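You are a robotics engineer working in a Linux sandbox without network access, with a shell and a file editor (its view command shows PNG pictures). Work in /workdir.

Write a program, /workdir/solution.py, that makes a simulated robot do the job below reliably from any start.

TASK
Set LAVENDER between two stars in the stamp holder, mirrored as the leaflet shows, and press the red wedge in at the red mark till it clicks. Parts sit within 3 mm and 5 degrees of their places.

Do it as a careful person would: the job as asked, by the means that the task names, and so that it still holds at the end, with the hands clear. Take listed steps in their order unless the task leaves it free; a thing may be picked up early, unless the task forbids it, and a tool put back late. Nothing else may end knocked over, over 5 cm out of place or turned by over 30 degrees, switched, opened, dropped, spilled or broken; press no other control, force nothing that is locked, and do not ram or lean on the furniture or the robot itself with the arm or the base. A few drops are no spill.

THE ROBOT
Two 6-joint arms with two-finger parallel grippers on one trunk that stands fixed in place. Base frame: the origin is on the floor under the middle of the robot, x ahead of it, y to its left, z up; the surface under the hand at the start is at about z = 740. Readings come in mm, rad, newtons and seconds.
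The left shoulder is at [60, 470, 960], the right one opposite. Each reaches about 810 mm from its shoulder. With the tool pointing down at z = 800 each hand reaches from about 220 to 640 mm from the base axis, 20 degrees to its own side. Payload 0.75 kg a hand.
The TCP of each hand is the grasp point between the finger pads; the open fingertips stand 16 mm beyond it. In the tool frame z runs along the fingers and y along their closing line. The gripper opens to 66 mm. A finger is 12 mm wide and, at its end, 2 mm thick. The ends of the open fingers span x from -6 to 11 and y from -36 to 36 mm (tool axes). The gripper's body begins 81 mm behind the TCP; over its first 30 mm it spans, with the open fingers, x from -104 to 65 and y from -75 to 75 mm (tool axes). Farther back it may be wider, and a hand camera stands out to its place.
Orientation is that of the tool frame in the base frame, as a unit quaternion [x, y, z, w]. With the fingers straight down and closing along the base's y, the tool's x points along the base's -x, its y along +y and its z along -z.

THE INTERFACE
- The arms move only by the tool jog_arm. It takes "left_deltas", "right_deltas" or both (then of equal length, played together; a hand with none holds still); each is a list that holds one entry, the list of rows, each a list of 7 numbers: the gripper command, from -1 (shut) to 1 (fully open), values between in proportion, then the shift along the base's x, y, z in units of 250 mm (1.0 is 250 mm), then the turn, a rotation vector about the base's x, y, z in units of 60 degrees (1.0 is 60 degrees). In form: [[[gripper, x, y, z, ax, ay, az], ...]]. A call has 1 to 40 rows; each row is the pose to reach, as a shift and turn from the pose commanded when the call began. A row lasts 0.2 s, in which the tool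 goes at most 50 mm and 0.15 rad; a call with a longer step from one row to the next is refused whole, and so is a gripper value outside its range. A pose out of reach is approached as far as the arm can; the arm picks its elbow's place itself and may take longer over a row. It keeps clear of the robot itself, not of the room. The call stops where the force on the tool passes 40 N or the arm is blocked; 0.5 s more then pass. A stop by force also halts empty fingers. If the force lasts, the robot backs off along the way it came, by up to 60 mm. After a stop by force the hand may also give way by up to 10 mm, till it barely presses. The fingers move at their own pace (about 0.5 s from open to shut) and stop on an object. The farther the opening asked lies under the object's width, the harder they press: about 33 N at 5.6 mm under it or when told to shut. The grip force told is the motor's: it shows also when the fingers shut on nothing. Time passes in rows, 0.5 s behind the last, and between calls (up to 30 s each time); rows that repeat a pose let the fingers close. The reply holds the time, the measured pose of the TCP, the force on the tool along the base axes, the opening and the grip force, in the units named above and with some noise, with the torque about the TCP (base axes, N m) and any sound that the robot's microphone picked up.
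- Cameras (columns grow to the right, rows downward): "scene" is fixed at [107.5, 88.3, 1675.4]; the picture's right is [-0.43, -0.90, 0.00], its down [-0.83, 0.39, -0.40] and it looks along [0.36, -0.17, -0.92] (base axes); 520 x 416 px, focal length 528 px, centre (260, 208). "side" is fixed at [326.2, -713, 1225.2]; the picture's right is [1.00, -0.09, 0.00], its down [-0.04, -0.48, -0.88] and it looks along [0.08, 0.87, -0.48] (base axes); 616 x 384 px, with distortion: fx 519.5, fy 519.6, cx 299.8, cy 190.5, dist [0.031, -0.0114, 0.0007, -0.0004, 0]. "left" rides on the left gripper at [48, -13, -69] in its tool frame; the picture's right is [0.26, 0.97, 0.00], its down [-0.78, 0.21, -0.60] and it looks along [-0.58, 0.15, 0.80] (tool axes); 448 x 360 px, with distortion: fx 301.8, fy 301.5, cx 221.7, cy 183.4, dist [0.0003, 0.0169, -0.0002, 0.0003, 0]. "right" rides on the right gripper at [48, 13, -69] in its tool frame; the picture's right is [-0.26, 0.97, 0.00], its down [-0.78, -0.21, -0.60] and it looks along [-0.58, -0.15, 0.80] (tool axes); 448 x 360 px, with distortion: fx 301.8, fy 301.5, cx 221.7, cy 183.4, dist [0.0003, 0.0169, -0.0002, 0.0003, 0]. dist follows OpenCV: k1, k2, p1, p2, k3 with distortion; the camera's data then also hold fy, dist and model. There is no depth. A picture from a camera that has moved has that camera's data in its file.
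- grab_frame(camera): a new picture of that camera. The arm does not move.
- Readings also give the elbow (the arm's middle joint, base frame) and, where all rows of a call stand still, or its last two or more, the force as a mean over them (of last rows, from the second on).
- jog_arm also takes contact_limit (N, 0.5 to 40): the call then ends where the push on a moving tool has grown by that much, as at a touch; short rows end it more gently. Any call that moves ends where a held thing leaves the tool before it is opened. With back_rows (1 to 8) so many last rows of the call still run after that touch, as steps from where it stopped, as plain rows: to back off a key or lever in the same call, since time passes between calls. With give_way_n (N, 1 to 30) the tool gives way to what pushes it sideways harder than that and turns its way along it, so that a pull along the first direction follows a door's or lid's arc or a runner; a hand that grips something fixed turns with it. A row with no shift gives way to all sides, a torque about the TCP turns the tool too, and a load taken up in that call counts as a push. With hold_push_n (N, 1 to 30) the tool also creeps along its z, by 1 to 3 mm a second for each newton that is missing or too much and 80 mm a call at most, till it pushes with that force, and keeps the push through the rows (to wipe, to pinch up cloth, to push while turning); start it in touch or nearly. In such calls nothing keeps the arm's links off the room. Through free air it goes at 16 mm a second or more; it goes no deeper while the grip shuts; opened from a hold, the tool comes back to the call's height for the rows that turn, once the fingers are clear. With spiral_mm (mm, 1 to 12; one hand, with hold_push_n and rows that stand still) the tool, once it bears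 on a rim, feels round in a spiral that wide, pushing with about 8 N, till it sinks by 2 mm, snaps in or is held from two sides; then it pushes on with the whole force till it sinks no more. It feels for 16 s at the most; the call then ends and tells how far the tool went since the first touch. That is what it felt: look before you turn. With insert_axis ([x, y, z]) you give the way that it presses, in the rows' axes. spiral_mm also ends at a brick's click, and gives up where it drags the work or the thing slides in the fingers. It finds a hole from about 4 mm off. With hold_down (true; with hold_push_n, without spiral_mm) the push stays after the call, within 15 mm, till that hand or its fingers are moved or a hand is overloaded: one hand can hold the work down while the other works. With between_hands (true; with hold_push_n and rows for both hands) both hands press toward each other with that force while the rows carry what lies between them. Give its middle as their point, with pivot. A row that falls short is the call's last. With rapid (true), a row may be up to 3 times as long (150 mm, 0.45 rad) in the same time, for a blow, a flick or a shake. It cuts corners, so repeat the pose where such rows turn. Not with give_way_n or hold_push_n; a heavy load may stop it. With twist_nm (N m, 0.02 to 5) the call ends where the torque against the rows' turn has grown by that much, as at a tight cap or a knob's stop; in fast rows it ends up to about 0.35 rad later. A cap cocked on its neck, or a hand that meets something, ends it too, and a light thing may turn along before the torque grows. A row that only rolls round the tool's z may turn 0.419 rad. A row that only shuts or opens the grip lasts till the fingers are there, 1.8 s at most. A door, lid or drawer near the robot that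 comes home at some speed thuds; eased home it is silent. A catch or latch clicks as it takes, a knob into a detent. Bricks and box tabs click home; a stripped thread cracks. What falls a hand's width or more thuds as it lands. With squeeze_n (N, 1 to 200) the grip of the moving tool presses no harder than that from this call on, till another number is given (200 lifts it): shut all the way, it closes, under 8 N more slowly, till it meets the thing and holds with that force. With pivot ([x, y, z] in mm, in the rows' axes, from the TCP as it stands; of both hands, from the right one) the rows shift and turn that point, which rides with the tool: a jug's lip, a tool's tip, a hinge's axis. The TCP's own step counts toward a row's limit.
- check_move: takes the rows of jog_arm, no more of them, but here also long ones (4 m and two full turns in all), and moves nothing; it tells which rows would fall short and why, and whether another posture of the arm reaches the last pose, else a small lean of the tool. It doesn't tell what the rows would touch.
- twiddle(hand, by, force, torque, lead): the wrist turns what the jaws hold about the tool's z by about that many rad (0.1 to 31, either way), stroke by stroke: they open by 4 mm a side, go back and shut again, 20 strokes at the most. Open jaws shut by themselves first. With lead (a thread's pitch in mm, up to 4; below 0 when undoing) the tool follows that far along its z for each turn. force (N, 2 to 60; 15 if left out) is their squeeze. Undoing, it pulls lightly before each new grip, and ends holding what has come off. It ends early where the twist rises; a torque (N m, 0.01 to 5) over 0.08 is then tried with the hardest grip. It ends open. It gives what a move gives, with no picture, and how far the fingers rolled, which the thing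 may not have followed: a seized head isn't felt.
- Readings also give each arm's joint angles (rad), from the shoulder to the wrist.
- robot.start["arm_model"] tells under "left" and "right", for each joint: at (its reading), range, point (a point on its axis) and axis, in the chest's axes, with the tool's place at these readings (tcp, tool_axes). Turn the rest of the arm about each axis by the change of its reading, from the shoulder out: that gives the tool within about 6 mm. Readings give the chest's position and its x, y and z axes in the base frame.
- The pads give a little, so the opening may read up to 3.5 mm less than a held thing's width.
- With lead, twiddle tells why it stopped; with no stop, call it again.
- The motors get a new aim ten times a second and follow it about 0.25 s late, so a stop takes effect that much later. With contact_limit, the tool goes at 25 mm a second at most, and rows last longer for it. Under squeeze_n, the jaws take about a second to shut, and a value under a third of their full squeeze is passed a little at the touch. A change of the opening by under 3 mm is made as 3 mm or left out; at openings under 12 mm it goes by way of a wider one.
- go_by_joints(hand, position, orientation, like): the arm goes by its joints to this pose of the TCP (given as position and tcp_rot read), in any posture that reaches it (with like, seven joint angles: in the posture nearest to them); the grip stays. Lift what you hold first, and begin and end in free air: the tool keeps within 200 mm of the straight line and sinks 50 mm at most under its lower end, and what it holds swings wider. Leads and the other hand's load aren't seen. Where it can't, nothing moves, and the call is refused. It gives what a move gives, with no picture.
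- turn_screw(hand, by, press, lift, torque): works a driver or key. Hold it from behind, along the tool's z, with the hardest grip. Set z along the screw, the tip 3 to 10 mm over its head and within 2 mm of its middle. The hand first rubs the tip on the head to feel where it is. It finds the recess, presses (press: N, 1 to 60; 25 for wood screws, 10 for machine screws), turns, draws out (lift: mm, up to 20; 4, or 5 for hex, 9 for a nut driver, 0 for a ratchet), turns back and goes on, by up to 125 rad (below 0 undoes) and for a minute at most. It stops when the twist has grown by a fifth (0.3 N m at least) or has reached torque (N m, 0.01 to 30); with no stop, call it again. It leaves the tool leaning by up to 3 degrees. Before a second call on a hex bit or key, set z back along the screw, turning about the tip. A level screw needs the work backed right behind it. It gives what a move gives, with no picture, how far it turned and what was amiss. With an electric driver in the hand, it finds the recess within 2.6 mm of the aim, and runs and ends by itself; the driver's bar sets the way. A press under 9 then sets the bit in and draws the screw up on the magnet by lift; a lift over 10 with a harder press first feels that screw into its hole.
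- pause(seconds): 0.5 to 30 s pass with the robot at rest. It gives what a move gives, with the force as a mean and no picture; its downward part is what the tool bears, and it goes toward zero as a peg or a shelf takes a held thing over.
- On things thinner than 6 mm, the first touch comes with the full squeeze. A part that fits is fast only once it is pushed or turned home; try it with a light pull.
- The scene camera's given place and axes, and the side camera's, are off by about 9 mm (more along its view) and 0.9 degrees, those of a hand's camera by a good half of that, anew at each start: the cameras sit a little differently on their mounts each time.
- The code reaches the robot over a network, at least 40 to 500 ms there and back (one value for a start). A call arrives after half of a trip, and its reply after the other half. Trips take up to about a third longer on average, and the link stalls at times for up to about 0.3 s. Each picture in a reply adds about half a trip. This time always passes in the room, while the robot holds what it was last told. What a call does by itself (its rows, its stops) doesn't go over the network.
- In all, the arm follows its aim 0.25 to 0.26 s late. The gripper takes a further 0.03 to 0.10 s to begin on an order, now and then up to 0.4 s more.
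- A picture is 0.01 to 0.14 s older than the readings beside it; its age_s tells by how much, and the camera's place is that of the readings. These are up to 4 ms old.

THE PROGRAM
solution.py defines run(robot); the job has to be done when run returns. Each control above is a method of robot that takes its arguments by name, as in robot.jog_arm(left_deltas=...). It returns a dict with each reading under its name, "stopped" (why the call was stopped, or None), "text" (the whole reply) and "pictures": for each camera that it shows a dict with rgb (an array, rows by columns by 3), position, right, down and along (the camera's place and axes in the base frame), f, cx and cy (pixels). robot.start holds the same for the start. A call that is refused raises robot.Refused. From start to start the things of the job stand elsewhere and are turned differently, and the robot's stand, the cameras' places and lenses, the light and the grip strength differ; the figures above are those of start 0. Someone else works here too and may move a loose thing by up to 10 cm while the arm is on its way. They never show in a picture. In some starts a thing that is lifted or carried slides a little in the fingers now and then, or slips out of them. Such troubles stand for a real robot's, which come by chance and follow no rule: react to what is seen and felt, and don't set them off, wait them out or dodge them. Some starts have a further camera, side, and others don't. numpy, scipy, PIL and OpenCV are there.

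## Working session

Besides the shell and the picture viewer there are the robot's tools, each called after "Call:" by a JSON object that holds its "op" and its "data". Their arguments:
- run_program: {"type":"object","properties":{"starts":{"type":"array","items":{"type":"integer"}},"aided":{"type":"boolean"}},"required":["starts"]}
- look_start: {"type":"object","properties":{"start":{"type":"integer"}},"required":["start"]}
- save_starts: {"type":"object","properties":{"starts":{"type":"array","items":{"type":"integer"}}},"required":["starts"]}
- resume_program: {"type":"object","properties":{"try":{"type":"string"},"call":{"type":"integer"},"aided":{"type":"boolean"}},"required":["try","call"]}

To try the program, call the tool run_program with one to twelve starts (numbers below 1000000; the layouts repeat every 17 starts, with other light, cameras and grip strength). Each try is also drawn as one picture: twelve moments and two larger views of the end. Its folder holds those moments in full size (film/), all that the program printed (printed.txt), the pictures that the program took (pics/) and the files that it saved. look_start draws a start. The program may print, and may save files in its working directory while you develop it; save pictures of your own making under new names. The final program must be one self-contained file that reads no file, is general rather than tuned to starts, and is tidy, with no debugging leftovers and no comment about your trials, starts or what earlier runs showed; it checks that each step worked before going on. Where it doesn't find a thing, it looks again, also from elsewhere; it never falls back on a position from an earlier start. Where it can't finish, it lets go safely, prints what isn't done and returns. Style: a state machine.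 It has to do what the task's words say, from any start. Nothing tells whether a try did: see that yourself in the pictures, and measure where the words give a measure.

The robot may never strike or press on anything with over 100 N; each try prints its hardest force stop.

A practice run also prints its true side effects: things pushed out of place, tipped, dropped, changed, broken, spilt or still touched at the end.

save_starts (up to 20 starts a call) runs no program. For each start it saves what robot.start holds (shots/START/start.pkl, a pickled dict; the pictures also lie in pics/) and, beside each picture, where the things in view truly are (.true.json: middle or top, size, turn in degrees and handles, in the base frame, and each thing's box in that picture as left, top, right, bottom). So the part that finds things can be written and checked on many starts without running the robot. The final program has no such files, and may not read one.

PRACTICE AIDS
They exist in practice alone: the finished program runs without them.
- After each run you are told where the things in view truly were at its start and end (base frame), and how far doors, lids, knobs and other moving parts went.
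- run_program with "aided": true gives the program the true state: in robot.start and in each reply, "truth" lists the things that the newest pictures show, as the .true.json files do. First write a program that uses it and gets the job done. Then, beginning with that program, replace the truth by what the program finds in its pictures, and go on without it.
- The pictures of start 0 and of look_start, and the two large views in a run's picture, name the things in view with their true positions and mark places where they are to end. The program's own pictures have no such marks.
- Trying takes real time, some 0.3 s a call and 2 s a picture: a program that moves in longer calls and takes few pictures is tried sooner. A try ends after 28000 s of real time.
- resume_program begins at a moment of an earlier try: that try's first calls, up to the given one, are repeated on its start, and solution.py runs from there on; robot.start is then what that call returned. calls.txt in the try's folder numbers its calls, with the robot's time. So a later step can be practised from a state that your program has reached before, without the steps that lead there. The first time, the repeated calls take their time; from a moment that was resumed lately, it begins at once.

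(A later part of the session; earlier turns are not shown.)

```bash
cd /workdir && sed -n 300,550p src/p6_job.py; cat src/harness.py
```

```text
    def fish(self):
        """Grabs a thing that lies anyhow on the holder or against another, to put it on a free part of the table."""
        world = self.world
        view = self.view_of(self.stray, 160, [])
        for body in world.loose():
            if math.dist(body.position[:2], self.stray[:2]) < (12 if body.posed else 40):
                world.remove(body)
        blobs = [(norm(view.project(self.stray) - blob.middle) / view.scale(self.stray), blob)
                 for blob in (world.leftovers(view) if view else ())]
        distance, blob = min(blobs, key=lambda entry: entry[0], default=(math.inf, None))
        if distance > 45:
            return State.CHOOSE
        self.holder_in_doubt = True
        middle, yaws = plan_hold(world, blob)
        body = Body(blob.material, middle)
        grab = plan_grab(world, body, yaws)
        if grab is None:
            raise Setback("a stray part can't be reached")
        arm, tool = grab
        dbg('   grab', arm.hand, apply(inv(world.holder.pose), apply(tool, PAD_MIDDLE)), tool[:3, 2], tool[:3, 1])
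        arm.opening = GRAB_OPENING
        self.travel(arm, hover_over(raised(tool, 10)))
        self.look(arm)
        arm.approach(raised(tool, 12), 3)
        arm.approach(raised(tool, -1))
        arm.set_opening(0.0)
        if world.holder:
            world.doubt(world.holder, 2.0, DEG)
        if not EMPTY_WIDTH < arm.width < 40:
            arm.shunned.append(arm.joints)
            raise Setback("the fingers didn't get hold of a stray part")
        upright = rot_z(math.atan2(tool[1, 1], tool[0, 1]) - math.pi / 2)
        self.target = None
        self.lift(arm, body, inv(tool) @ frame(upright, apply(tool, PAD_MIDDLE) + (0, 0, body.half[2] - 11)))
        return State.CARRY

    def carry(self):
        """Decides where the held thing goes, from how it really sits in the fingers."""
        world, body = self.world, self.world.held
        if self.target is not None and self.target[2, 3] > RIM_Z:
            if (world.holder and self.insertions < 2 and self.is_wanted(body) and not self.needs_regrasp()
                    and any(self.cost_of_placing(goal) < math.inf for goal, _ in self.slot_goals(body))):
                return State.INSERT
            self.regrasps, self.target = self.regrasps + 1, None
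        if self.target is None or self.cost_of_placing(self.target) == math.inf:
            self.target = self.place_on_table()
        return State.SET_DOWN

    def set_down(self):
        world, body, target = self.world, self.world.held, self.target
        arm = body.arm
        self.travel(arm, hover_over(target @ inv(body.seat)))
        self.look(arm)
        if (self.cost_of_placing(target) == math.inf
                or any(other.distances(target[None, :3, 3])[0] < 22 for other in world.bodies)):
            self.target = None
            return State.CARRY
        arm.approach(raised(target, 10) @ inv(body.seat))
        arm.move(raised(target, -1.5) @ inv(body.seat), pace=0.1)
        body.pose = nudged(target, step_between(target, arm.tool() @ body.seat) * (1, 1, 0, 0, 0, 1))
        dbg('   set down miss', step_between(target, arm.tool() @ body.seat) * [1, 1, 1, 57, 57, 57])
        world.add(body, *((2.5, 3 * DEG) if body.posed else (10.0, 0.3)))
        body.seen_from.clear()
        self.release(arm)
        self.look(arm)
        return State.CHOOSE

    def insert(self):
        world, body = self.world, self.world.held
        arm, place = body.arm, place_along_slot(len(world.row))
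        side = np.sign(apply(inv(world.holder.pose), SHOULDER[arm.hand])[1])

        def tool(x, across, depth, tilt=0.0):
            edge = frame(rot_x(-side * tilt), (x, side * across, HOLDER_HALF[2] - depth))
            return world.holder.pose @ edge @ frame(position=(0, -side, 1) * body.half) @ inv(body.seat)

        def within_reach(x, leeway=0):
            """The first place from x on, or else just before x, where the arm can hold the thing in the slot."""
            onward = np.arange(x, max(x, SLOT_HALF_LENGTH - 3 * BLOCK_HALF[0]) + 1, 2)
            for there in (*onward, *(x - np.arange(leeway + 1))):
                if arm.reaches(tool(there, body.half[1], 9)) is not None:
                    return there
            raise Setback("the slot is out of reach")

        def entrance():
            """Where along the slot the thing waits above it and where it goes in."""
            snug = max(place, world.row[-1].seat[0, 3] + BLOCK_HALF[0] + body.half[0]) if world.row else place
            gap = min(ENTRY_GAP, (SLOT_HALF_LENGTH - body.half[0] - snug) / 2)
            x = within_reach(snug + gap, gap - 4)
            return max(x, snug + ENTRY_GAP - 1), x

        self.insertions += 1
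        for each in self.arms.values():
            each.clicked = False
        self.travel(arm, raised(tool(entrance()[0], *OVER_SLOT), 24))
        self.look_at_holder(arm)
        dbg('   ', rel(world, body))
        if self.needs_regrasp():
            return State.CARRY
        over, entry = entrance()
        arm.approach(tool(over, *OVER_SLOT))
        self.look_at_holder(arm)
        dbg('   ', rel(world, body))
        if self.needs_regrasp():
            return State.CARRY
        if norm(step_between(arm.tool(), tool(entry, *OVER_SLOT))[:2]) > 1.5:
            arm.approach(tool(entry, *OVER_SLOT))
            dbg('   again', rel(world, body))
        depth = depth_in_slot(body)
        arm.move(*(tool(entry, *stage) for stage in TO_THE_WALL), pace=0.08)
        dbg('   wall', rel(world, body))
        arm.move(*(tool(entry, *stage) for stage in INTO_SLOT), tool(entry, body.half[1], depth), pace=0.08)
        dbg('   in', round(depth, 1), rel(world, body))
        h0 = world.holder.pose  # dbg
        world.doubt(world.holder, 2.0, DEG)
        if arm.tool()[2, 3] > tool(entry, body.half[1], depth - 4)[2, 3]:
            dbg('SETBACK (local) not in')
            if self.insertions == 1:
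                arm.move(raised(arm.tool(), 20))
                return State.CARRY
            arm.shunned.append(arm.joints)
            raise Setback("a thing didn't go into the slot")
        if body.material == WOOD:
            place = within_reach(place - 2) + 2
            arm.move(tool(place - 2, body.half[1], depth), pace=0.08)
            dbg('   slid', rel(world, body))
            # A block that is let go while it presses on its neighbour may spring over.
            eased = (inv(world.holder.pose) @ arm.tool() @ body.seat)[0, 3] + 1
            arm.move(tool(eased, body.half[1], depth), pace=0.08)
            dbg('   eased', rel(world, body))
        world.add_to_row(body, seat_in_slot(body, place))
        self.release(arm)
        view = self.look(arm)
        dbg('   holder moved', step_between(h0, world.holder.pose) * [1, 1, 1, 57, 57, 57])
        self.searches, self.regrasps, self.may_fish = 0, 0, False
        seated = [world.is_seated(view, thing) for thing in world.row[-2:]]
        self.holder_in_doubt = not all(seated) or len(world.row) == len(ROW)
        return State.CHOOSE

    def inspect(self):
        """Looks the holder over: the row ends at the first thing that is seen amiss, and all else is stray."""
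        world, views, seen_from = self.world, [], []
        spots = grid(range(-90, 91, 30), (0,), (HOLDER_HALF[2] + 10,))
        unconfirmed, amiss, unseen = list(world.row), [], np.ones(len(spots), bool)
        while (unconfirmed or unseen.any()) and len(views) < 5:
            x = 0.65 * [*spots[unseen, 0], *(body.seat[0, 3] for body in unconfirmed)][0] if views else 0.0
            view = self.view_of(apply(world.holder.pose, (x, 0, HOLDER_HALF[2])), 200, seen_from)
            if view is None:
                break
            views.append(view)
            verdicts = {body: world.is_seated(view, body) for body in unconfirmed}
            unconfirmed = [body for body in unconfirmed if not verdicts[body]]
            amiss = [body for body in unconfirmed if body in amiss or verdicts[body] is not None]
            unseen &= ~view.shows(apply(world.holder.pose, spots), 25)
        if amiss:
            del world.row[world.row.index(amiss[0]):]
        strays = [view.on_plane(blob.middle, RIM_Z + 10)[0]
                  for view in views for blob in world.leftovers(view) if world.on_holder(blob)]
        self.stray = max(strays, key=lambda point: point @ world.holder.pose[:3, 0], default=None)
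        dbg('   inspected', len(world.row), 'views', len(views), 'strays', [apply(inv(world.holder.pose), p).round() for p in strays])
        if not all(arm.surveyed for arm in self.arms.values()):
            return State.SURVEY
        self.holder_in_doubt = False
        return State.FISH if strays else State.CHOOSE

    def press(self):
        """Presses on the middle of the wedge with the shut fingertips, harder step by step, till it clicks."""
        world, wedge = self.world, self.world.row[-1]

        def top():
            return apply(world.holder.pose @ wedge.seat, (0, 0, wedge.half[2]))

        def tool(height=0.0):
            return shifted(from_top, top() + self.press_aim + (0, 0, height))

        def miss():
            return step_between(tool(), arm.tool())[:3]

        self.presses += 1
        plan = plan_press(world, wedge, top())
        if plan is None or self.presses > MOST_PRESSES:
            self.trouble = "the wedge can't be pressed home"
            return State.FINISH
        arm, from_top = plan
        arm.opening = FULL_OPENING
        self.travel(arm, tool(45))
        seated = world.is_seated(self.look_at_holder(arm), wedge)
        if not seated and (seated is not None or self.presses == 1):
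            raise Setback("the wedge isn't seen in its place")
        arm.opening = 0.0
        arm.approach(tool(18), 1.5)
        self.look(arm)
        arm.approach(tool(12), 1.5)
        arm.move(tool(-2), pace=0.08)
        dbg('   touch', arm.hand, len(self.robot.log), miss() @ world.holder.pose[:3, :3], arm.reply[arm.hand + '_wrist_force'])
        for force in PRESS_FORCES:
            if not arm.clicked and -4 < miss()[2] < 9.5 and norm(miss()[:2]) < 4:
                arm.push_down(force, -0.7 * miss() * (1, 1, 0))
                dbg('   press', force, miss() @ world.holder.pose[:3, :3], arm.reply[arm.hand + '_wrist_force'], arm.clicked)
        drift = miss()
        arm.push_down(0)
        arm.move(raised(arm.tool(), HOVER))
        if self.is_locked():
            return State.FINISH
        # A wedge that is pressed off its middle leans over and takes the fingertips along.
        self.press_aim = np.clip(self.press_aim - 0.3 * drift * (1, 1, 0), -2.5, 2.5)
        if abs(drift[2]) > 4:
            world.row.pop()
        raise Setback("the wedge didn't click")

    def recover(self):
        """Takes the arms out of the way and looks at everything anew."""
        world = self.world
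        if world.held and world.held.arm.width < EMPTY_WIDTH:
            world.held = None
        for arm in self.arms.values():
            if arm is self.active or not arm.command_known:
                if not self.is_loaded(arm):
                    arm.set_opening(min(arm.width + SPARE_OPENING, FULL_OPENING))
                arm.move(raised(arm.tool(), 25))
                self.park(arm)
        world.scan()
        self.target, self.holder_in_doubt = None, True
        return State.FINISH if self.setbacks > MOST_SETBACKS else State.CARRY if world.held else State.CHOOSE

    def finish(self):
        """Says what isn't done, puts down what is still held and takes the hands away."""
        world = self.world
        if not self.is_locked():
            print(f"Not done: {min(len(world.row), len(ROW))} of {len(ROW)} blocks are set and the wedge "
                  f"hasn't clicked; {self.trouble}.")
        with contextlib.suppress(Setback):
            if world.held:
                self.target = self.place_on_table()
                self.set_down()
        if world.held:
            arm = world.held.arm
            self.park(arm)
            world.everything()
            arm.move(raised(arm.tool(), TABLE_Z - world.held.corners()[:, 2].min()), pace=0.1)
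            self.release(arm)
        if self.active:
            self.park(self.active)
        world.scan()  # dbg
        return State.DONE


def run(robot):
    Job(robot).run()


# ======== dev harness
import pickle, traceback, time as _time
np.set_printoptions(precision=2, suppress=True, linewidth=200)
_LOGF = open('dev.txt', 'w')
_SNAP = {}
def dbg(*a):
    print(*a, file=_LOGF, flush=True)
class _Rec:
    def __init__(s, r):
        s._r = r; s.start = r.start; s.Refused = r.Refused; s.log = [('start', {}, s._strip(r.start))]; s.truth = {}
    def _strip(s, o):
        o = dict(o)
        if o.get('pictures'):
            o['pictures'] = {c: dict(p, rgb=cv2.imencode('.png', p['rgb'])[1]) for c, p in o['pictures'].items()}
        return o
    def __getattr__(s, n):
        f = getattr(s._r, n)
        def g(**k):
            o = f(**k)
            s.log.append((n, k, s._strip(o)))
            if o.get('truth'): s.truth = o['truth']
            if n != 'grab_frame':
                extra = [l for l in o['text'].split('\n') if any(w in l.lower() for w in ('reach', 'sound', 'click', 'thud', 'heard', 'left the', 'slip'))]
                if o['stopped'] or extra: dbg('   !! call', len(s.log) - 1, o['stopped'], extra)
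            return o
        return g
def _snap(w):
    import copy
    def body(b): return copy.deepcopy({k: (v.hand if k == 'arm' and v else v) for k, v in b.__dict__.items() if k != 'shape'})
    w.everything()
    return dict(bodies=[body(b) for b in w.bodies], row=[body(b) for b in w.row], held=body(w.held) if w.held else None,
                errors=w.errors.copy(), covariance=w.covariance.astype(np.float64).copy(), leaflet=w.leaflet, last=dict(w.last_posture),
                mounts={h: a.mount for h, a in w.arms.items()})
_look, _scan = World.look, World.scan
def _yaw(p): return math.degrees(math.atan2(p[1, 0], p[0, 0]))
def _dlook(self, arm):
    e0 = arm.errors.copy(); s0 = _snap(self)
    v = _look(self, arm)
    d = step_between(true_tool(arm.hand, arm.joints, e0), arm.tool())
    n = len(self.robot.log) - 1
    _SNAP[n] = (s0, _snap(self), v.pose)
    dbg('  look', n, arm.hand, 'corr', d[:3].round(1), (d[3:] / DEG).round(1), 'sup', ' '.join(f"{b.letter or ['','?','H','W'][b.material]}{s:.1f}" for b, s in v.supports.items()),
        'n', len(self.bodies))
    return v
def _dscan(self):
    s0 = _snap(self)
    v = _scan(self)
    n = len(self.robot.log) - 1
    _SNAP[n] = (s0, _snap(self), None if v is None else v.pose)
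    dbg('  scan', n, 'n', len(s0['bodies']), '->', len(self.bodies))
    return v
World.look, World.scan = _dlook, _dscan
def show(w):
    dbg('MAP', ' '.join(f"{b.letter or ['', '?', 'H', 'W'][b.material]}({b.position[0]:.0f},{b.position[1]:.0f}{'' if b.upright else ',lying' if b.posed else ',unposed'}{',%.2f' % b.certainty if b.material != BROWN else ''})" for b in w.bodies))
def rel(w, body):
    w.everything()
    L = inv(w.holder.pose) @ body.pose
    s = step_between(np.eye(4), L)
    bottom = apply(L, (0, 0, -body.half[2])) - (0, 0, 17)
    return f"bottom {bottom.round(1)} turn {(s[3:] / DEG).round(1)} F {body.arm.reply[body.arm.hand + '_wrist_force']}"
def restore(robot, snap):
    """a World from a snapshot"""
    w = World(robot)
    def body(d):
        b = Body(d['material'], (0, 0)); b.__dict__.update(d)
        if b.arm: b.arm = w.arms[b.arm]
        return b
    w.bodies, w.row, w.held = [body(d) for d in snap['bodies']], [body(d) for d in snap['row']], snap['held'] and body(snap['held'])
    w.errors[:], w.covariance, w.leaflet, w.last_posture = snap['errors'], snap['covariance'].copy(), snap['leaflet'], dict(snap['last'])
    w.holder = next((b for b in w.bodies if b.material == BROWN), None)
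    for h, a in w.arms.items(): a.mount, a.mount_known = snap['mounts'][h], True
    return w
_run = run
def run(robot):
    r = _Rec(robot)
    try:
        _run(r)
    except Exception:
        traceback.print_exc(); dbg(traceback.format_exc())
    finally:
        pickle.dump(r.log, open('log.pkl', 'wb')); pickle.dump(_SNAP, open('snap.pkl', 'wb'))
```

Call:
{"op": "run_program", "data": {"starts": [1008,1010,1011,1012,1013,1003,1004,1005,1006,1007,1009,1014]}}

```text
start 1008: the program ran to its end; ended at 1070 s after 578 calls; force stops 0; side effects: none; picture: runs/023_start1008/film.png
truly, at the start (base frame, mm): stamp holder middle [530.0, 130.0, 757.0], turned -90.0 degrees; star block middle [443.0, 138.0, 754.0], turned -88.0 degrees; letter r block middle [654.0, -145.0, 754.0], turned -167.0 degrees; letter e block middle [529.0, -27.0, 754.0], turned 27.0 degrees; letter d block middle [527.0, 281.0, 754.0], turned -139.0 degrees; letter n block middle [496.0, -129.0, 754.0], turned -146.0 degrees; letter e block middle [440.0, -145.0, 754.0], turned 99.0 degrees; letter v block middle [608.0, 256.0, 754.0], turned 84.0 degrees; letter a block middle [517.0, 357.0, 754.0], turned -48.0 degrees; letter l block middle [538.0, -81.0, 754.0], turned 13.0 degrees; star block middle [456.0, 83.0, 754.0], turned -11.0 degrees; locking wedge middle [453.0, 12.0, 746.0], turned -15.0 degrees; letter p block middle [445.0, 200.0, 754.0], turned -81.0 degrees; letter m block middle [450.0, 295.0, 754.0], turned -173.0 degrees; letter t block middle [450.0, -95.0, 754.0], turned 2.0 degrees
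truly, at the end (base frame, mm): stamp holder middle [522.0, 132.0, 757.0], turned -90.0 degrees; star block middle [523.0, 211.0, 776.0], turned 90.0 degrees; letter r block middle [522.0, 195.0, 776.0], turned -90.0 degrees; letter e block middle [522.0, 131.0, 776.0], turned -90.0 degrees; letter d block middle [522.0, 163.0, 776.0], turned -90.0 degrees; letter n block middle [522.0, 147.0, 776.0], turned -90.0 degrees; letter e block middle [522.0, 179.0, 776.0], turned -90.0 degrees; letter v block middle [522.0, 115.0, 776.0], turned -90.0 degrees; letter a block middle [521.0, 99.0, 776.0], turned -90.0 degrees; letter l block middle [522.0, 83.0, 776.0], turned -90.0 degrees; star block middle [521.0, 67.0, 776.0], turned -90.0 degrees; locking wedge middle [521.0, 51.0, 779.0], turned 89.0 degrees

start 1010: the program ran to its end; ended at 1060 s after 599 calls; force stops 0; side effects: none; picture: runs/023_start1010/film.png
truly, at the start (base frame, mm): stamp holder middle [518.0, 110.0, 757.0], turned -90.0 degrees; star block middle [583.0, 185.0, 754.0], turned 41.0 degrees; letter r block middle [564.0, -243.0, 754.0], turned 62.0 degrees; letter e block middle [642.0, 167.0, 754.0], turned -123.0 degrees; letter d block middle [311.0, 12.0, 754.0], turned 38.0 degrees; letter n block middle [623.0, -120.0, 754.0], turned -149.0 degrees; letter e block middle [456.0, 37.0, 754.0], turned 16.0 degrees; letter v block middle [420.0, 303.0, 754.0], turned -39.0 degrees; letter a block middle [740.0, 355.0, 754.0], turned -101.0 degrees; letter l block middle [447.0, -197.0, 754.0], turned 44.0 degrees; star block middle [395.0, 186.0, 754.0], turned -175.0 degrees; locking wedge middle [533.0, -46.0, 746.0], turned 25.0 degrees; letter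 m block middle [450.0, 245.0, 754.0], turned -173.0 degrees; letter p block middle [445.0, 150.0, 754.0], turned -81.0 degrees; letter t block middle [450.0, -145.0, 754.0], turned 2.0 degrees
truly, at the end (base frame, mm): stamp holder middle [512.0, 111.0, 757.0], turned -90.0 degrees; star block middle [511.0, 46.0, 776.0], turned -90.0 degrees; letter r block middle [512.0, 174.0, 776.0], turned -90.0 degrees; letter e block middle [512.0, 110.0, 776.0], turned -90.0 degrees; letter d block middle [511.0, 142.0, 776.0], turned -90.0 degrees; letter n block middle [511.0, 126.0, 776.0], turned -90.0 degrees; letter e block middle [511.0, 158.0, 776.0], turned -90.0 degrees; letter v block middle [511.0, 94.0, 776.0], turned -90.0 degrees; letter a block middle [511.0, 78.0, 776.0], turned -90.0 degrees; letter l block middle [511.0, 62.0, 776.0], turned -90.0 degrees; star block middle [512.0, 190.0, 776.0], turned 90.0 degrees; locking wedge middle [511.0, 30.0, 779.0], turned -90.0 degrees

start 1011: the program ran to its end; ended at 661 s after 419 calls; force stops 0; side effects: none; picture: runs/023_start1011/film.png
truly, at the start (base frame, mm): stamp holder middle [514.0, 112.0, 757.0], turned -88.0 degrees; star block middle [670.0, 388.0, 754.0], turned 140.0 degrees; letter r block middle [545.0, 315.0, 754.0], turned -168.0 degrees; letter e block middle [358.0, 109.0, 754.0], turned 118.0 degrees; letter d block middle [591.0, 384.0, 754.0], turned 38.0 degrees; letter n block middle [449.0, 253.0, 754.0], turned -90.0 degrees; letter e block middle [589.0, 134.0, 754.0], turned -46.0 degrees; letter v block middle [386.0, 337.0, 754.0], turned -142.0 degrees; letter a block middle [438.0, 68.0, 754.0], turned 72.0 degrees; letter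 l block middle [305.0, -50.0, 754.0], turned -114.0 degrees; star block middle [613.0, 232.0, 754.0], turned 88.0 degrees; locking wedge middle [375.0, 35.0, 746.0], turned -67.0 degrees; letter m block middle [450.0, 295.0, 754.0], turned -173.0 degrees; letter p block middle [445.0, 200.0, 754.0], turned -81.0 degrees; letter t block middle [450.0, -95.0, 754.0], turned 2.0 degrees
truly, at the end (base frame, mm): stamp holder middle [508.0, 113.0, 757.0], turned -89.0 degrees; star block middle [506.0, 192.0, 776.0], turned -89.0 degrees; letter r block middle [507.0, 176.0, 776.0], turned -89.0 degrees; letter e block middle [506.0, 160.0, 776.0], turned -89.0 degrees; letter d block middle [507.0, 144.0, 776.0], turned -89.0 degrees; letter n block middle [507.0, 128.0, 776.0], turned 91.0 degrees; letter e block middle [508.0, 112.0, 776.0], turned -89.0 degrees; letter v block middle [508.0, 96.0, 776.0], turned -89.0 degrees; letter a block middle [509.0, 80.0, 776.0], turned -89.0 degrees; letter l block middle [509.0, 64.0, 776.0], turned -89.0 degrees; star block middle [509.0, 48.0, 776.0], turned 91.0 degrees; locking wedge middle [509.0, 32.0, 779.0], turned -89.0 degrees

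start 1012: the program ran to its end; ended at 1187 s after 639 calls; force stops 0; side effects: none; picture: runs/023_start1012/film.png
truly, at the start (base frame, mm): stamp holder middle [541.0, 51.0, 757.0], turned -86.0 degrees; star block middle [520.0, 360.0, 754.0], turned -83.0 degrees; letter r block middle [290.0, -15.0, 754.0], turned -8.0 degrees; letter e block middle [603.0, -198.0, 754.0], turned 61.0 degrees; letter d block middle [476.0, 5.0, 754.0], turned 12.0 degrees; letter n block middle [471.0, 141.0, 754.0], turned 22.0 degrees; letter e block middle [393.0, -62.0, 754.0], turned 44.0 degrees; letter v block middle [374.0, 55.0, 754.0], turned 90.0 degrees; letter a block middle [487.0, 253.0, 754.0], turned -28.0 degrees; letter l block middle [529.0, -152.0, 754.0], turned 14.0 degrees; star block middle [411.0, 290.0, 754.0], turned 5.0 degrees; locking wedge middle [462.0, -100.0, 746.0], turned -121.0 degrees; letter t block middle [450.0, -195.0, 754.0], turned 2.0 degrees; letter p block middle [445.0, 100.0, 754.0], turned -81.0 degrees; letter m block middle [450.0, 195.0, 754.0], turned -173.0 degrees
truly, at the end (base frame, mm): stamp holder middle [526.0, 55.0, 757.0], turned -90.0 degrees; star block middle [525.0, -10.0, 776.0], turned -90.0 degrees; letter r block middle [527.0, 118.0, 776.0], turned -90.0 degrees; letter e block middle [526.0, 54.0, 776.0], turned -90.0 degrees; letter d block middle [526.0, 86.0, 776.0], turned -90.0 degrees; letter n block middle [526.0, 70.0, 776.0], turned -90.0 degrees; letter e block middle [527.0, 102.0, 776.0], turned -90.0 degrees; letter v block middle [526.0, 38.0, 776.0], turned -90.0 degrees; letter a block middle [526.0, 22.0, 776.0], turned -90.0 degrees; letter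 l block middle [526.0, 6.0, 776.0], turned -90.0 degrees; star block middle [527.0, 134.0, 776.0], turned 90.0 degrees; locking wedge middle [526.0, -26.0, 779.0], turned -90.0 degrees

start 1013: the program ran to its end; ended at 1015 s after 548 calls; force stops 0; side effects: none; picture: runs/023_start1013/film.png
truly, at the start (base frame, mm): stamp holder middle [530.0, 180.0, 757.0], turned -90.0 degrees; star block middle [506.0, 452.0, 754.0], turned 112.0 degrees; letter r block middle [451.0, -152.0, 754.0], turned 13.0 degrees; letter e block middle [503.0, -81.0, 754.0], turned 114.0 degrees; letter d block middle [403.0, 328.0, 754.0], turned 79.0 degrees; letter n block middle [531.0, 14.0, 754.0], turned 44.0 degrees; letter e block middle [356.0, 145.0, 754.0], turned -28.0 degrees; letter v block middle [586.0, 112.0, 754.0], turned -123.0 degrees; letter a block middle [417.0, 136.0, 754.0], turned 136.0 degrees; letter l block middle [423.0, 8.0, 754.0], turned 121.0 degrees; star block middle [475.0, 300.0, 754.0], turned -103.0 degrees; locking wedge middle [454.0, 197.0, 746.0], turned 178.0 degrees; letter p block middle [445.0, 250.0, 754.0], turned -81.0 degrees; letter t block middle [450.0, -45.0, 754.0], turned 2.0 degrees; letter m block middle [450.0, 345.0, 754.0], turned -173.0 degrees; stamp leaflet middle [752.0, 133.0, 873.0], turned -97.0 degrees
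truly, at the end (base frame, mm): stamp holder middle [521.0, 181.0, 757.0], turned -91.0 degrees; star block middle [522.0, 259.0, 776.0], turned -91.0 degrees; letter r block middle [522.0, 243.0, 776.0], turned -91.0 degrees; letter e block middle [521.0, 180.0, 776.0], turned -91.0 degrees; letter d block middle [521.0, 211.0, 776.0], turned -91.0 degrees; letter n block middle [521.0, 196.0, 776.0], turned 89.0 degrees; letter e block middle [522.0, 227.0, 776.0], turned -91.0 degrees; letter v block middle [521.0, 164.0, 776.0], turned -91.0 degrees; letter a block middle [520.0, 148.0, 776.0], turned -91.0 degrees; letter l block middle [520.0, 132.0, 776.0], turned -91.0 degrees; star block middle [520.0, 116.0, 776.0], turned -91.0 degrees; locking wedge middle [520.0, 100.0, 779.0], turned 89.0 degrees

start 1003: the program ran to its end; ended at 824 s after 487 calls; force stops 0; side effects: none; picture: runs/023_start1003/film.png
truly, at the start (base frame, mm): stamp holder middle [530.0, 2.0, 757.0], turned -80.0 degrees; star block middle [438.0, -52.0, 754.0], turned 50.0 degrees; letter r block middle [620.0, -69.0, 754.0], turned 168.0 degrees; letter e block middle [473.0, -150.0, 754.0], turned 131.0 degrees; letter d block middle [305.0, 256.0, 754.0], turned 131.0 degrees; letter n block middle [359.0, -213.0, 754.0], turned 34.0 degrees; letter e block middle [407.0, 17.0, 754.0], turned 56.0 degrees; letter v block middle [349.0, 52.0, 754.0], turned -79.0 degrees; letter a block middle [522.0, 241.0, 754.0], turned 146.0 degrees; letter l block middle [355.0, -149.0, 754.0], turned 16.0 degrees; star block middle [433.0, 274.0, 754.0], turned 109.0 degrees; locking wedge middle [340.0, -51.0, 746.0], turned 31.0 degrees; letter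 p block middle [445.0, 100.0, 754.0], turned -81.0 degrees; letter m block middle [450.0, 195.0, 754.0], turned -173.0 degrees; letter t block middle [450.0, -195.0, 754.0], turned 2.0 degrees
truly, at the end (base frame, mm): stamp holder middle [524.0, 2.0, 757.0], turned -82.0 degrees; star block middle [534.0, -64.0, 776.0], turned 99.0 degrees; letter r block middle [515.0, 64.0, 776.0], turned -82.0 degrees; letter e block middle [525.0, 1.0, 776.0], turned -82.0 degrees; letter d block middle [520.0, 32.0, 776.0], turned -82.0 degrees; letter n block middle [523.0, 16.0, 776.0], turned -82.0 degrees; letter e block middle [517.0, 48.0, 776.0], turned -82.0 degrees; letter v block middle [527.0, -15.0, 776.0], turned -82.0 degrees; letter a block middle [529.0, -31.0, 776.0], turned -82.0 degrees; letter l block middle [532.0, -47.0, 776.0], turned -82.0 degrees; star block middle [513.0, 80.0, 776.0], turned -82.0 degrees; locking wedge middle [536.0, -78.0, 779.0], turned -81.0 degrees

start 1004: the program ran to its end; ended at 750 s after 448 calls; force stops 0; side effects: none; picture: runs/023_start1004/film.png
truly, at the start (base frame, mm): stamp holder middle [612.0, 276.0, 757.0], turned 91.0 degrees; star block middle [728.0, 506.0, 754.0], turned -108.0 degrees; letter r block middle [408.0, 246.0, 754.0], turned -23.0 degrees; letter e block middle [364.0, 41.0, 754.0], turned -175.0 degrees; letter d block middle [451.0, 213.0, 754.0], turned -119.0 degrees; letter n block middle [491.0, -52.0, 754.0], turned 5.0 degrees; letter e block middle [433.0, -18.0, 754.0], turned -178.0 degrees; letter v block middle [443.0, 507.0, 754.0], turned -63.0 degrees; letter a block middle [456.0, 372.0, 754.0], turned -85.0 degrees; letter l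 block middle [439.0, 92.0, 754.0], turned -54.0 degrees; star block middle [651.0, 477.0, 754.0], turned 162.0 degrees; locking wedge middle [545.0, 86.0, 746.0], turned -9.0 degrees; letter p block middle [495.0, 300.0, 754.0], turned -81.0 degrees; letter m block middle [500.0, 395.0, 754.0], turned -173.0 degrees; letter t block middle [500.0, 5.0, 754.0], turned 2.0 degrees
truly, at the end (base frame, mm): stamp holder middle [603.0, 275.0, 757.0], turned 93.0 degrees; star block middle [600.0, 341.0, 776.0], turned -87.0 degrees; letter r block middle [606.0, 213.0, 776.0], turned 93.0 degrees; letter e block middle [605.0, 229.0, 776.0], turned 93.0 degrees; letter d block middle [604.0, 245.0, 776.0], turned 93.0 degrees; letter n block middle [603.0, 261.0, 776.0], turned -87.0 degrees; letter e block middle [603.0, 277.0, 776.0], turned 93.0 degrees; letter v block middle [602.0, 293.0, 776.0], turned 93.0 degrees; letter a block middle [601.0, 309.0, 776.0], turned 93.0 degrees; letter l block middle [600.0, 325.0, 776.0], turned 93.0 degrees; star block middle [607.0, 197.0, 776.0], turned 93.0 degrees; locking wedge middle [599.0, 356.0, 779.0], turned 93.0 degrees

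start 1005: the program ran to its end; ended at 1133 s after 678 calls; force stops 0; side effects: none; picture: runs/023_start1005/film.png
truly, at the start (base frame, mm): stamp holder middle [509.0, 70.0, 757.0], turned -93.0 degrees; star block middle [575.0, -86.0, 754.0], turned -164.0 degrees; letter r block middle [484.0, -69.0, 754.0], turned 93.0 degrees; letter e block middle [452.0, -113.0, 754.0], turned -31.0 degrees; letter d block middle [617.0, 136.0, 754.0], turned -88.0 degrees; letter n block middle [377.0, 107.0, 754.0], turned -53.0 degrees; letter e block middle [533.0, -235.0, 754.0], turned 142.0 degrees; letter v block middle [489.0, 268.0, 754.0], turned -72.0 degrees; letter a block middle [359.0, 205.0, 754.0], turned 53.0 degrees; letter l block middle [599.0, -178.0, 754.0], turned -3.0 degrees; star block middle [360.0, 264.0, 754.0], turned -79.0 degrees; locking wedge middle [332.0, -14.0, 746.0], turned -178.0 degrees; letter t block middle [450.0, -195.0, 754.0], turned 2.0 degrees; letter p block middle [445.0, 100.0, 754.0], turned -81.0 degrees; letter m block middle [450.0, 195.0, 754.0], turned -173.0 degrees
truly, at the end (base frame, mm): stamp holder middle [503.0, 72.0, 757.0], turned -91.0 degrees; star block middle [501.0, 6.0, 776.0], turned -91.0 degrees; letter r block middle [504.0, 134.0, 776.0], turned -91.0 degrees; letter e block middle [504.0, 118.0, 776.0], turned -91.0 degrees; letter d block middle [503.0, 102.0, 776.0], turned -91.0 degrees; letter n block middle [503.0, 86.0, 776.0], turned 89.0 degrees; letter e block middle [503.0, 70.0, 776.0], turned -91.0 degrees; letter v block middle [502.0, 54.0, 776.0], turned -91.0 degrees; letter a block middle [502.0, 38.0, 776.0], turned -91.0 degrees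; letter l block middle [502.0, 22.0, 776.0], turned -91.0 degrees; star block middle [505.0, 150.0, 776.0], turned 89.0 degrees; locking wedge middle [501.0, -9.0, 779.0], turned -91.0 degrees

start 1006: the program ran to its end; ended at 772 s after 472 calls; force stops 0; side effects: none; picture: runs/023_start1006/film.png
truly, at the start (base frame, mm): stamp holder middle [533.0, 24.0, 757.0], turned -85.0 degrees; star block middle [440.0, -154.0, 754.0], turned 104.0 degrees; letter r block middle [678.0, -175.0, 754.0], turned -135.0 degrees; letter e block middle [356.0, -32.0, 754.0], turned -36.0 degrees; letter d block middle [412.0, 151.0, 754.0], turned -21.0 degrees; letter n block middle [391.0, 45.0, 754.0], turned 53.0 degrees; letter e block middle [514.0, 170.0, 754.0], turned 42.0 degrees; letter v block middle [338.0, 195.0, 754.0], turned 41.0 degrees; letter a block middle [600.0, -27.0, 754.0], turned -98.0 degrees; letter l block middle [604.0, -283.0, 754.0], turned -127.0 degrees; star block middle [494.0, 238.0, 754.0], turned 170.0 degrees; locking wedge middle [436.0, -9.0, 746.0], turned 84.0 degrees; letter t block middle [450.0, -195.0, 754.0], turned 2.0 degrees; letter p block middle [445.0, 100.0, 754.0], turned -81.0 degrees; letter m block middle [450.0, 195.0, 754.0], turned -173.0 degrees; stamp leaflet middle [749.0, 77.0, 873.0], turned -86.0 degrees
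truly, at the end (base frame, mm): stamp holder middle [520.0, -57.0, 757.0], turned -87.0 degrees; star block middle [523.0, -122.0, 776.0], turned -87.0 degrees; letter r block middle [517.0, 6.0, 776.0], turned -87.0 degrees; letter e block middle [518.0, -10.0, 776.0], turned -87.0 degrees; letter d block middle [519.0, -26.0, 776.0], turned -87.0 degrees; letter n block middle [519.0, -42.0, 776.0], turned 93.0 degrees; letter e block middle [520.0, -58.0, 776.0], turned -87.0 degrees; letter v block middle [521.0, -74.0, 776.0], turned -87.0 degrees; letter a block middle [522.0, -90.0, 776.0], turned -87.0 degrees; letter l block middle [523.0, -106.0, 776.0], turned -87.0 degrees; star block middle [517.0, 22.0, 776.0], turned -87.0 degrees; locking wedge middle [524.0, -138.0, 779.0], turned -87.0 degrees

start 1007: the program ran to its end; ended at 1125 s after 671 calls; force stops 0; side effects: none; picture: runs/023_start1007/film.png
truly, at the start (base frame, mm): stamp holder middle [524.0, 100.0, 757.0], turned -89.0 degrees; star block middle [531.0, 242.0, 754.0], turned 23.0 degrees; letter r block middle [619.0, 131.0, 754.0], turned 150.0 degrees; letter e block middle [389.0, -176.0, 754.0], turned -119.0 degrees; letter d block middle [616.0, 56.0, 754.0], turned 6.0 degrees; letter n block middle [363.0, -25.0, 754.0], turned -44.0 degrees; letter e block middle [542.0, -122.0, 754.0], turned -118.0 degrees; letter v block middle [374.0, 125.0, 754.0], turned 165.0 degrees; letter a block middle [510.0, -40.0, 754.0], turned -50.0 degrees; letter l block middle [497.0, -85.0, 754.0], turned 12.0 degrees; star block middle [451.0, 384.0, 754.0], turned -12.0 degrees; locking wedge middle [374.0, 31.0, 746.0], turned 148.0 degrees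; letter t block middle [450.0, -145.0, 754.0], turned 2.0 degrees; letter p block middle [445.0, 150.0, 754.0], turned -81.0 degrees; letter m block middle [450.0, 245.0, 754.0], turned -173.0 degrees
truly, at the end (base frame, mm): stamp holder middle [518.0, 103.0, 757.0], turned -88.0 degrees; star block middle [520.0, 37.0, 776.0], turned 92.0 degrees; letter r block middle [516.0, 165.0, 776.0], turned -88.0 degrees; letter e block middle [516.0, 149.0, 776.0], turned -88.0 degrees; letter d block middle [517.0, 133.0, 776.0], turned -88.0 degrees; letter n block middle [517.0, 117.0, 776.0], turned 92.0 degrees; letter e block middle [518.0, 101.0, 776.0], turned -88.0 degrees; letter v block middle [518.0, 85.0, 776.0], turned -88.0 degrees; letter a block middle [519.0, 69.0, 776.0], turned -88.0 degrees; letter l block middle [519.0, 53.0, 776.0], turned -88.0 degrees; star block middle [516.0, 181.0, 776.0], turned -88.0 degrees; locking wedge middle [520.0, 22.0, 779.0], turned -88.0 degrees

start 1009: the program ran to its end; ended at 963 s after 501 calls; force stops 0; side effects: none; picture: runs/023_start1009/film.png
truly, at the start (base frame, mm): stamp holder middle [521.0, 127.0, 757.0], turned -87.0 degrees; star block middle [438.0, 235.0, 754.0], turned 102.0 degrees; letter r block middle [584.0, 19.0, 754.0], turned 6.0 degrees; letter e block middle [602.0, 63.0, 754.0], turned 120.0 degrees; letter d block middle [438.0, 376.0, 754.0], turned 132.0 degrees; letter n block middle [398.0, 104.0, 754.0], turned 75.0 degrees; letter e block middle [581.0, 233.0, 754.0], turned 91.0 degrees; letter v block middle [367.0, 144.0, 754.0], turned 137.0 degrees; letter a block middle [349.0, 309.0, 754.0], turned 74.0 degrees; letter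 l block middle [598.0, -38.0, 754.0], turned -16.0 degrees; star block middle [587.0, 323.0, 754.0], turned -168.0 degrees; locking wedge middle [456.0, 29.0, 746.0], turned 118.0 degrees; letter p block middle [445.0, 200.0, 754.0], turned -81.0 degrees; letter t block middle [450.0, -95.0, 754.0], turned 2.0 degrees; letter m block middle [450.0, 295.0, 754.0], turned -173.0 degrees; stamp leaflet middle [775.0, 206.0, 873.0], turned -96.0 degrees
truly, at the end (base frame, mm): stamp holder middle [514.0, 129.0, 757.0], turned -87.0 degrees; star block middle [518.0, 63.0, 776.0], turned 93.0 degrees; letter r block middle [511.0, 191.0, 776.0], turned -87.0 degrees; letter e block middle [514.0, 127.0, 776.0], turned -87.0 degrees; letter d block middle [512.0, 159.0, 776.0], turned -87.0 degrees; letter n block middle [513.0, 143.0, 776.0], turned -87.0 degrees; letter e block middle [511.0, 175.0, 776.0], turned -87.0 degrees; letter v block middle [515.0, 111.0, 776.0], turned -87.0 degrees; letter a block middle [516.0, 95.0, 776.0], turned -87.0 degrees; letter l block middle [517.0, 79.0, 776.0], turned -86.0 degrees; star block middle [510.0, 207.0, 776.0], turned -87.0 degrees; locking wedge middle [518.0, 48.0, 779.0], turned 94.0 degrees

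start 1014: the program ran to its end; ended at 907 s after 512 calls; force stops 0; side effects: none; picture: runs/023_start1014/film.png
truly, at the start (base frame, mm): stamp holder middle [475.0, 94.0, 757.0], turned 1.0 degrees; star block middle [491.0, 260.0, 754.0], turned 99.0 degrees; letter r block middle [495.0, -121.0, 754.0], turned 179.0 degrees; letter e block middle [561.0, -11.0, 754.0], turned -5.0 degrees; letter d block middle [570.0, 189.0, 754.0], turned 180.0 degrees; letter n block middle [550.0, -135.0, 754.0], turned -127.0 degrees; letter e block middle [534.0, -214.0, 754.0], turned 46.0 degrees; letter v block middle [492.0, 29.0, 754.0], turned -85.0 degrees; letter a block middle [477.0, 187.0, 754.0], turned 107.0 degrees; letter l block middle [616.0, -107.0, 754.0], turned -142.0 degrees; star block middle [382.0, -87.0, 754.0], turned -63.0 degrees; locking wedge middle [433.0, -29.0, 757.0], turned -64.0 degrees; letter p block middle [445.0, 150.0, 754.0], turned -81.0 degrees; letter m block middle [450.0, 245.0, 754.0], turned -173.0 degrees; letter t block middle [450.0, -145.0, 754.0], turned 2.0 degrees; stamp leaflet middle [784.0, 161.0, 873.0], turned -95.0 degrees
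truly, at the end (base frame, mm): stamp holder middle [474.0, 98.0, 757.0], turned 1.0 degrees; star block middle [395.0, 98.0, 776.0], turned -179.0 degrees; letter r block middle [411.0, 98.0, 776.0], turned 1.0 degrees; letter e block middle [475.0, 99.0, 776.0], turned 0.0 degrees; letter d block middle [443.0, 99.0, 776.0], turned 0.0 degrees; letter n block middle [459.0, 99.0, 776.0], turned -180.0 degrees; letter e block middle [427.0, 98.0, 776.0], turned 0.0 degrees; letter v block middle [491.0, 99.0, 776.0], turned 0.0 degrees; letter a block middle [507.0, 99.0, 776.0], turned 0.0 degrees; letter l block middle [523.0, 99.0, 776.0], turned 0.0 degrees; star block middle [539.0, 99.0, 776.0], turned 0.0 degrees; locking wedge middle [554.0, 99.0, 779.0], turned 1.0 degrees
```

```bash
cd /workdir && python rep.py 023 2>&1 | cut -c1-260 | head -100; cat rep.py
```

```text
023_start1003 vpipdpipipipdpipipipdpipipiNpdpiNP. 485 SNAP 
023_start1004 vpipipipSNpipidpipipipipipdpiNpiP. 447 SNAP 
023_start1005 vpipdpipdpipdpipipipiSNSNFSNpipdpipiNpiP. 676 SNAP 
023_start1006 vRNpipipipdpipipdpipdpipipipiNpiP. 470 SNAP 
      34 SETBACK the holder isn't where it was
023_start1007 vpipSNpipdpipdpipipdpipipipdpipiNpidpdpiiRdNpiiRdNpiP. 669 SNAP 
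      533 SETBACK (local) not in
      545 SETBACK (local) not in
      545 SETBACK a thing didn't go into the slot
      588 SETBACK (local) not in
      599 SETBACK (local) not in
      599 SETBACK a thing didn't go into the slot
023_start1008 vpipdpipdpipipdpipdpipRNpidpipipdpipiNpdpiP. 576 SNAP 
      322 SETBACK the fingers didn't get hold
023_start1009 vpiSNpdpipipipipdpipipipdpipiNpdpiP. 499 SNAP 
023_start1010 vpipdpipipipdpipdpipipdpipdpdpdppdpdpipiNpiP. 597 SNAP 
023_start1011 vpipipipipipipipipipiNpdpiNP. 417 SNAP 
023_start1012 vUNpipipdpipipipdpipipRNpSNpipdpipiNFdNpdpiNpdpiNP. 637 SNAP 
      317 SETBACK the fingers didn't get hold
023_start1013 vpipdpipippipdpipdppiSNpdpipipipiNpdpdpiP. 546 SNAP 
023_start1014 vpipdpipdpipipdpipdpipipipdpipiNpiP. 510 SNAP 
"""rep.py RUNGLOB: short report of runs"""
import sys,glob,re
for d in sorted(glob.glob('/workdir/runs/'+sys.argv[1]+'*')):
    try: L=open(d+'/dev.txt').read().split('\n')
    except Exception: continue
    st=[l.split()[1:] for l in L if l.startswith('STATE')]
    short={'PREPARE':'','SURVEY':'v','CHOOSE':'','SEARCH':'S','PULL':'U','PICK':'p','FISH':'F','CARRY':'','SET_DOWN':'d','INSERT':'i','INSPECT':'N','PRESS':'P','RECOVER':'R','FINISH':'.'}
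    print(d.split('/')[-1],''.join(short[s[0]] for s in st),st[-1][1],'SNAP' if any('snap' in l for l in L) else 'nosnap',open(d+'/printed.txt').read().strip()[:150])
    n=0
    for i,l in enumerate(L):
        if l.startswith('STATE'): n=l.split()[2]
        if l.startswith('SETBACK'):
            t=l
            if 'Traceback' in l:
                j=i+1
                while L[j].startswith(' '): j+=1
                t=' | '.join(x.strip() for x in L[j-3:j+1])
            print('     ',n,t[:230])
        elif '!!' in l and 'snap' not in l: print('     ',l.strip()[:200])
```

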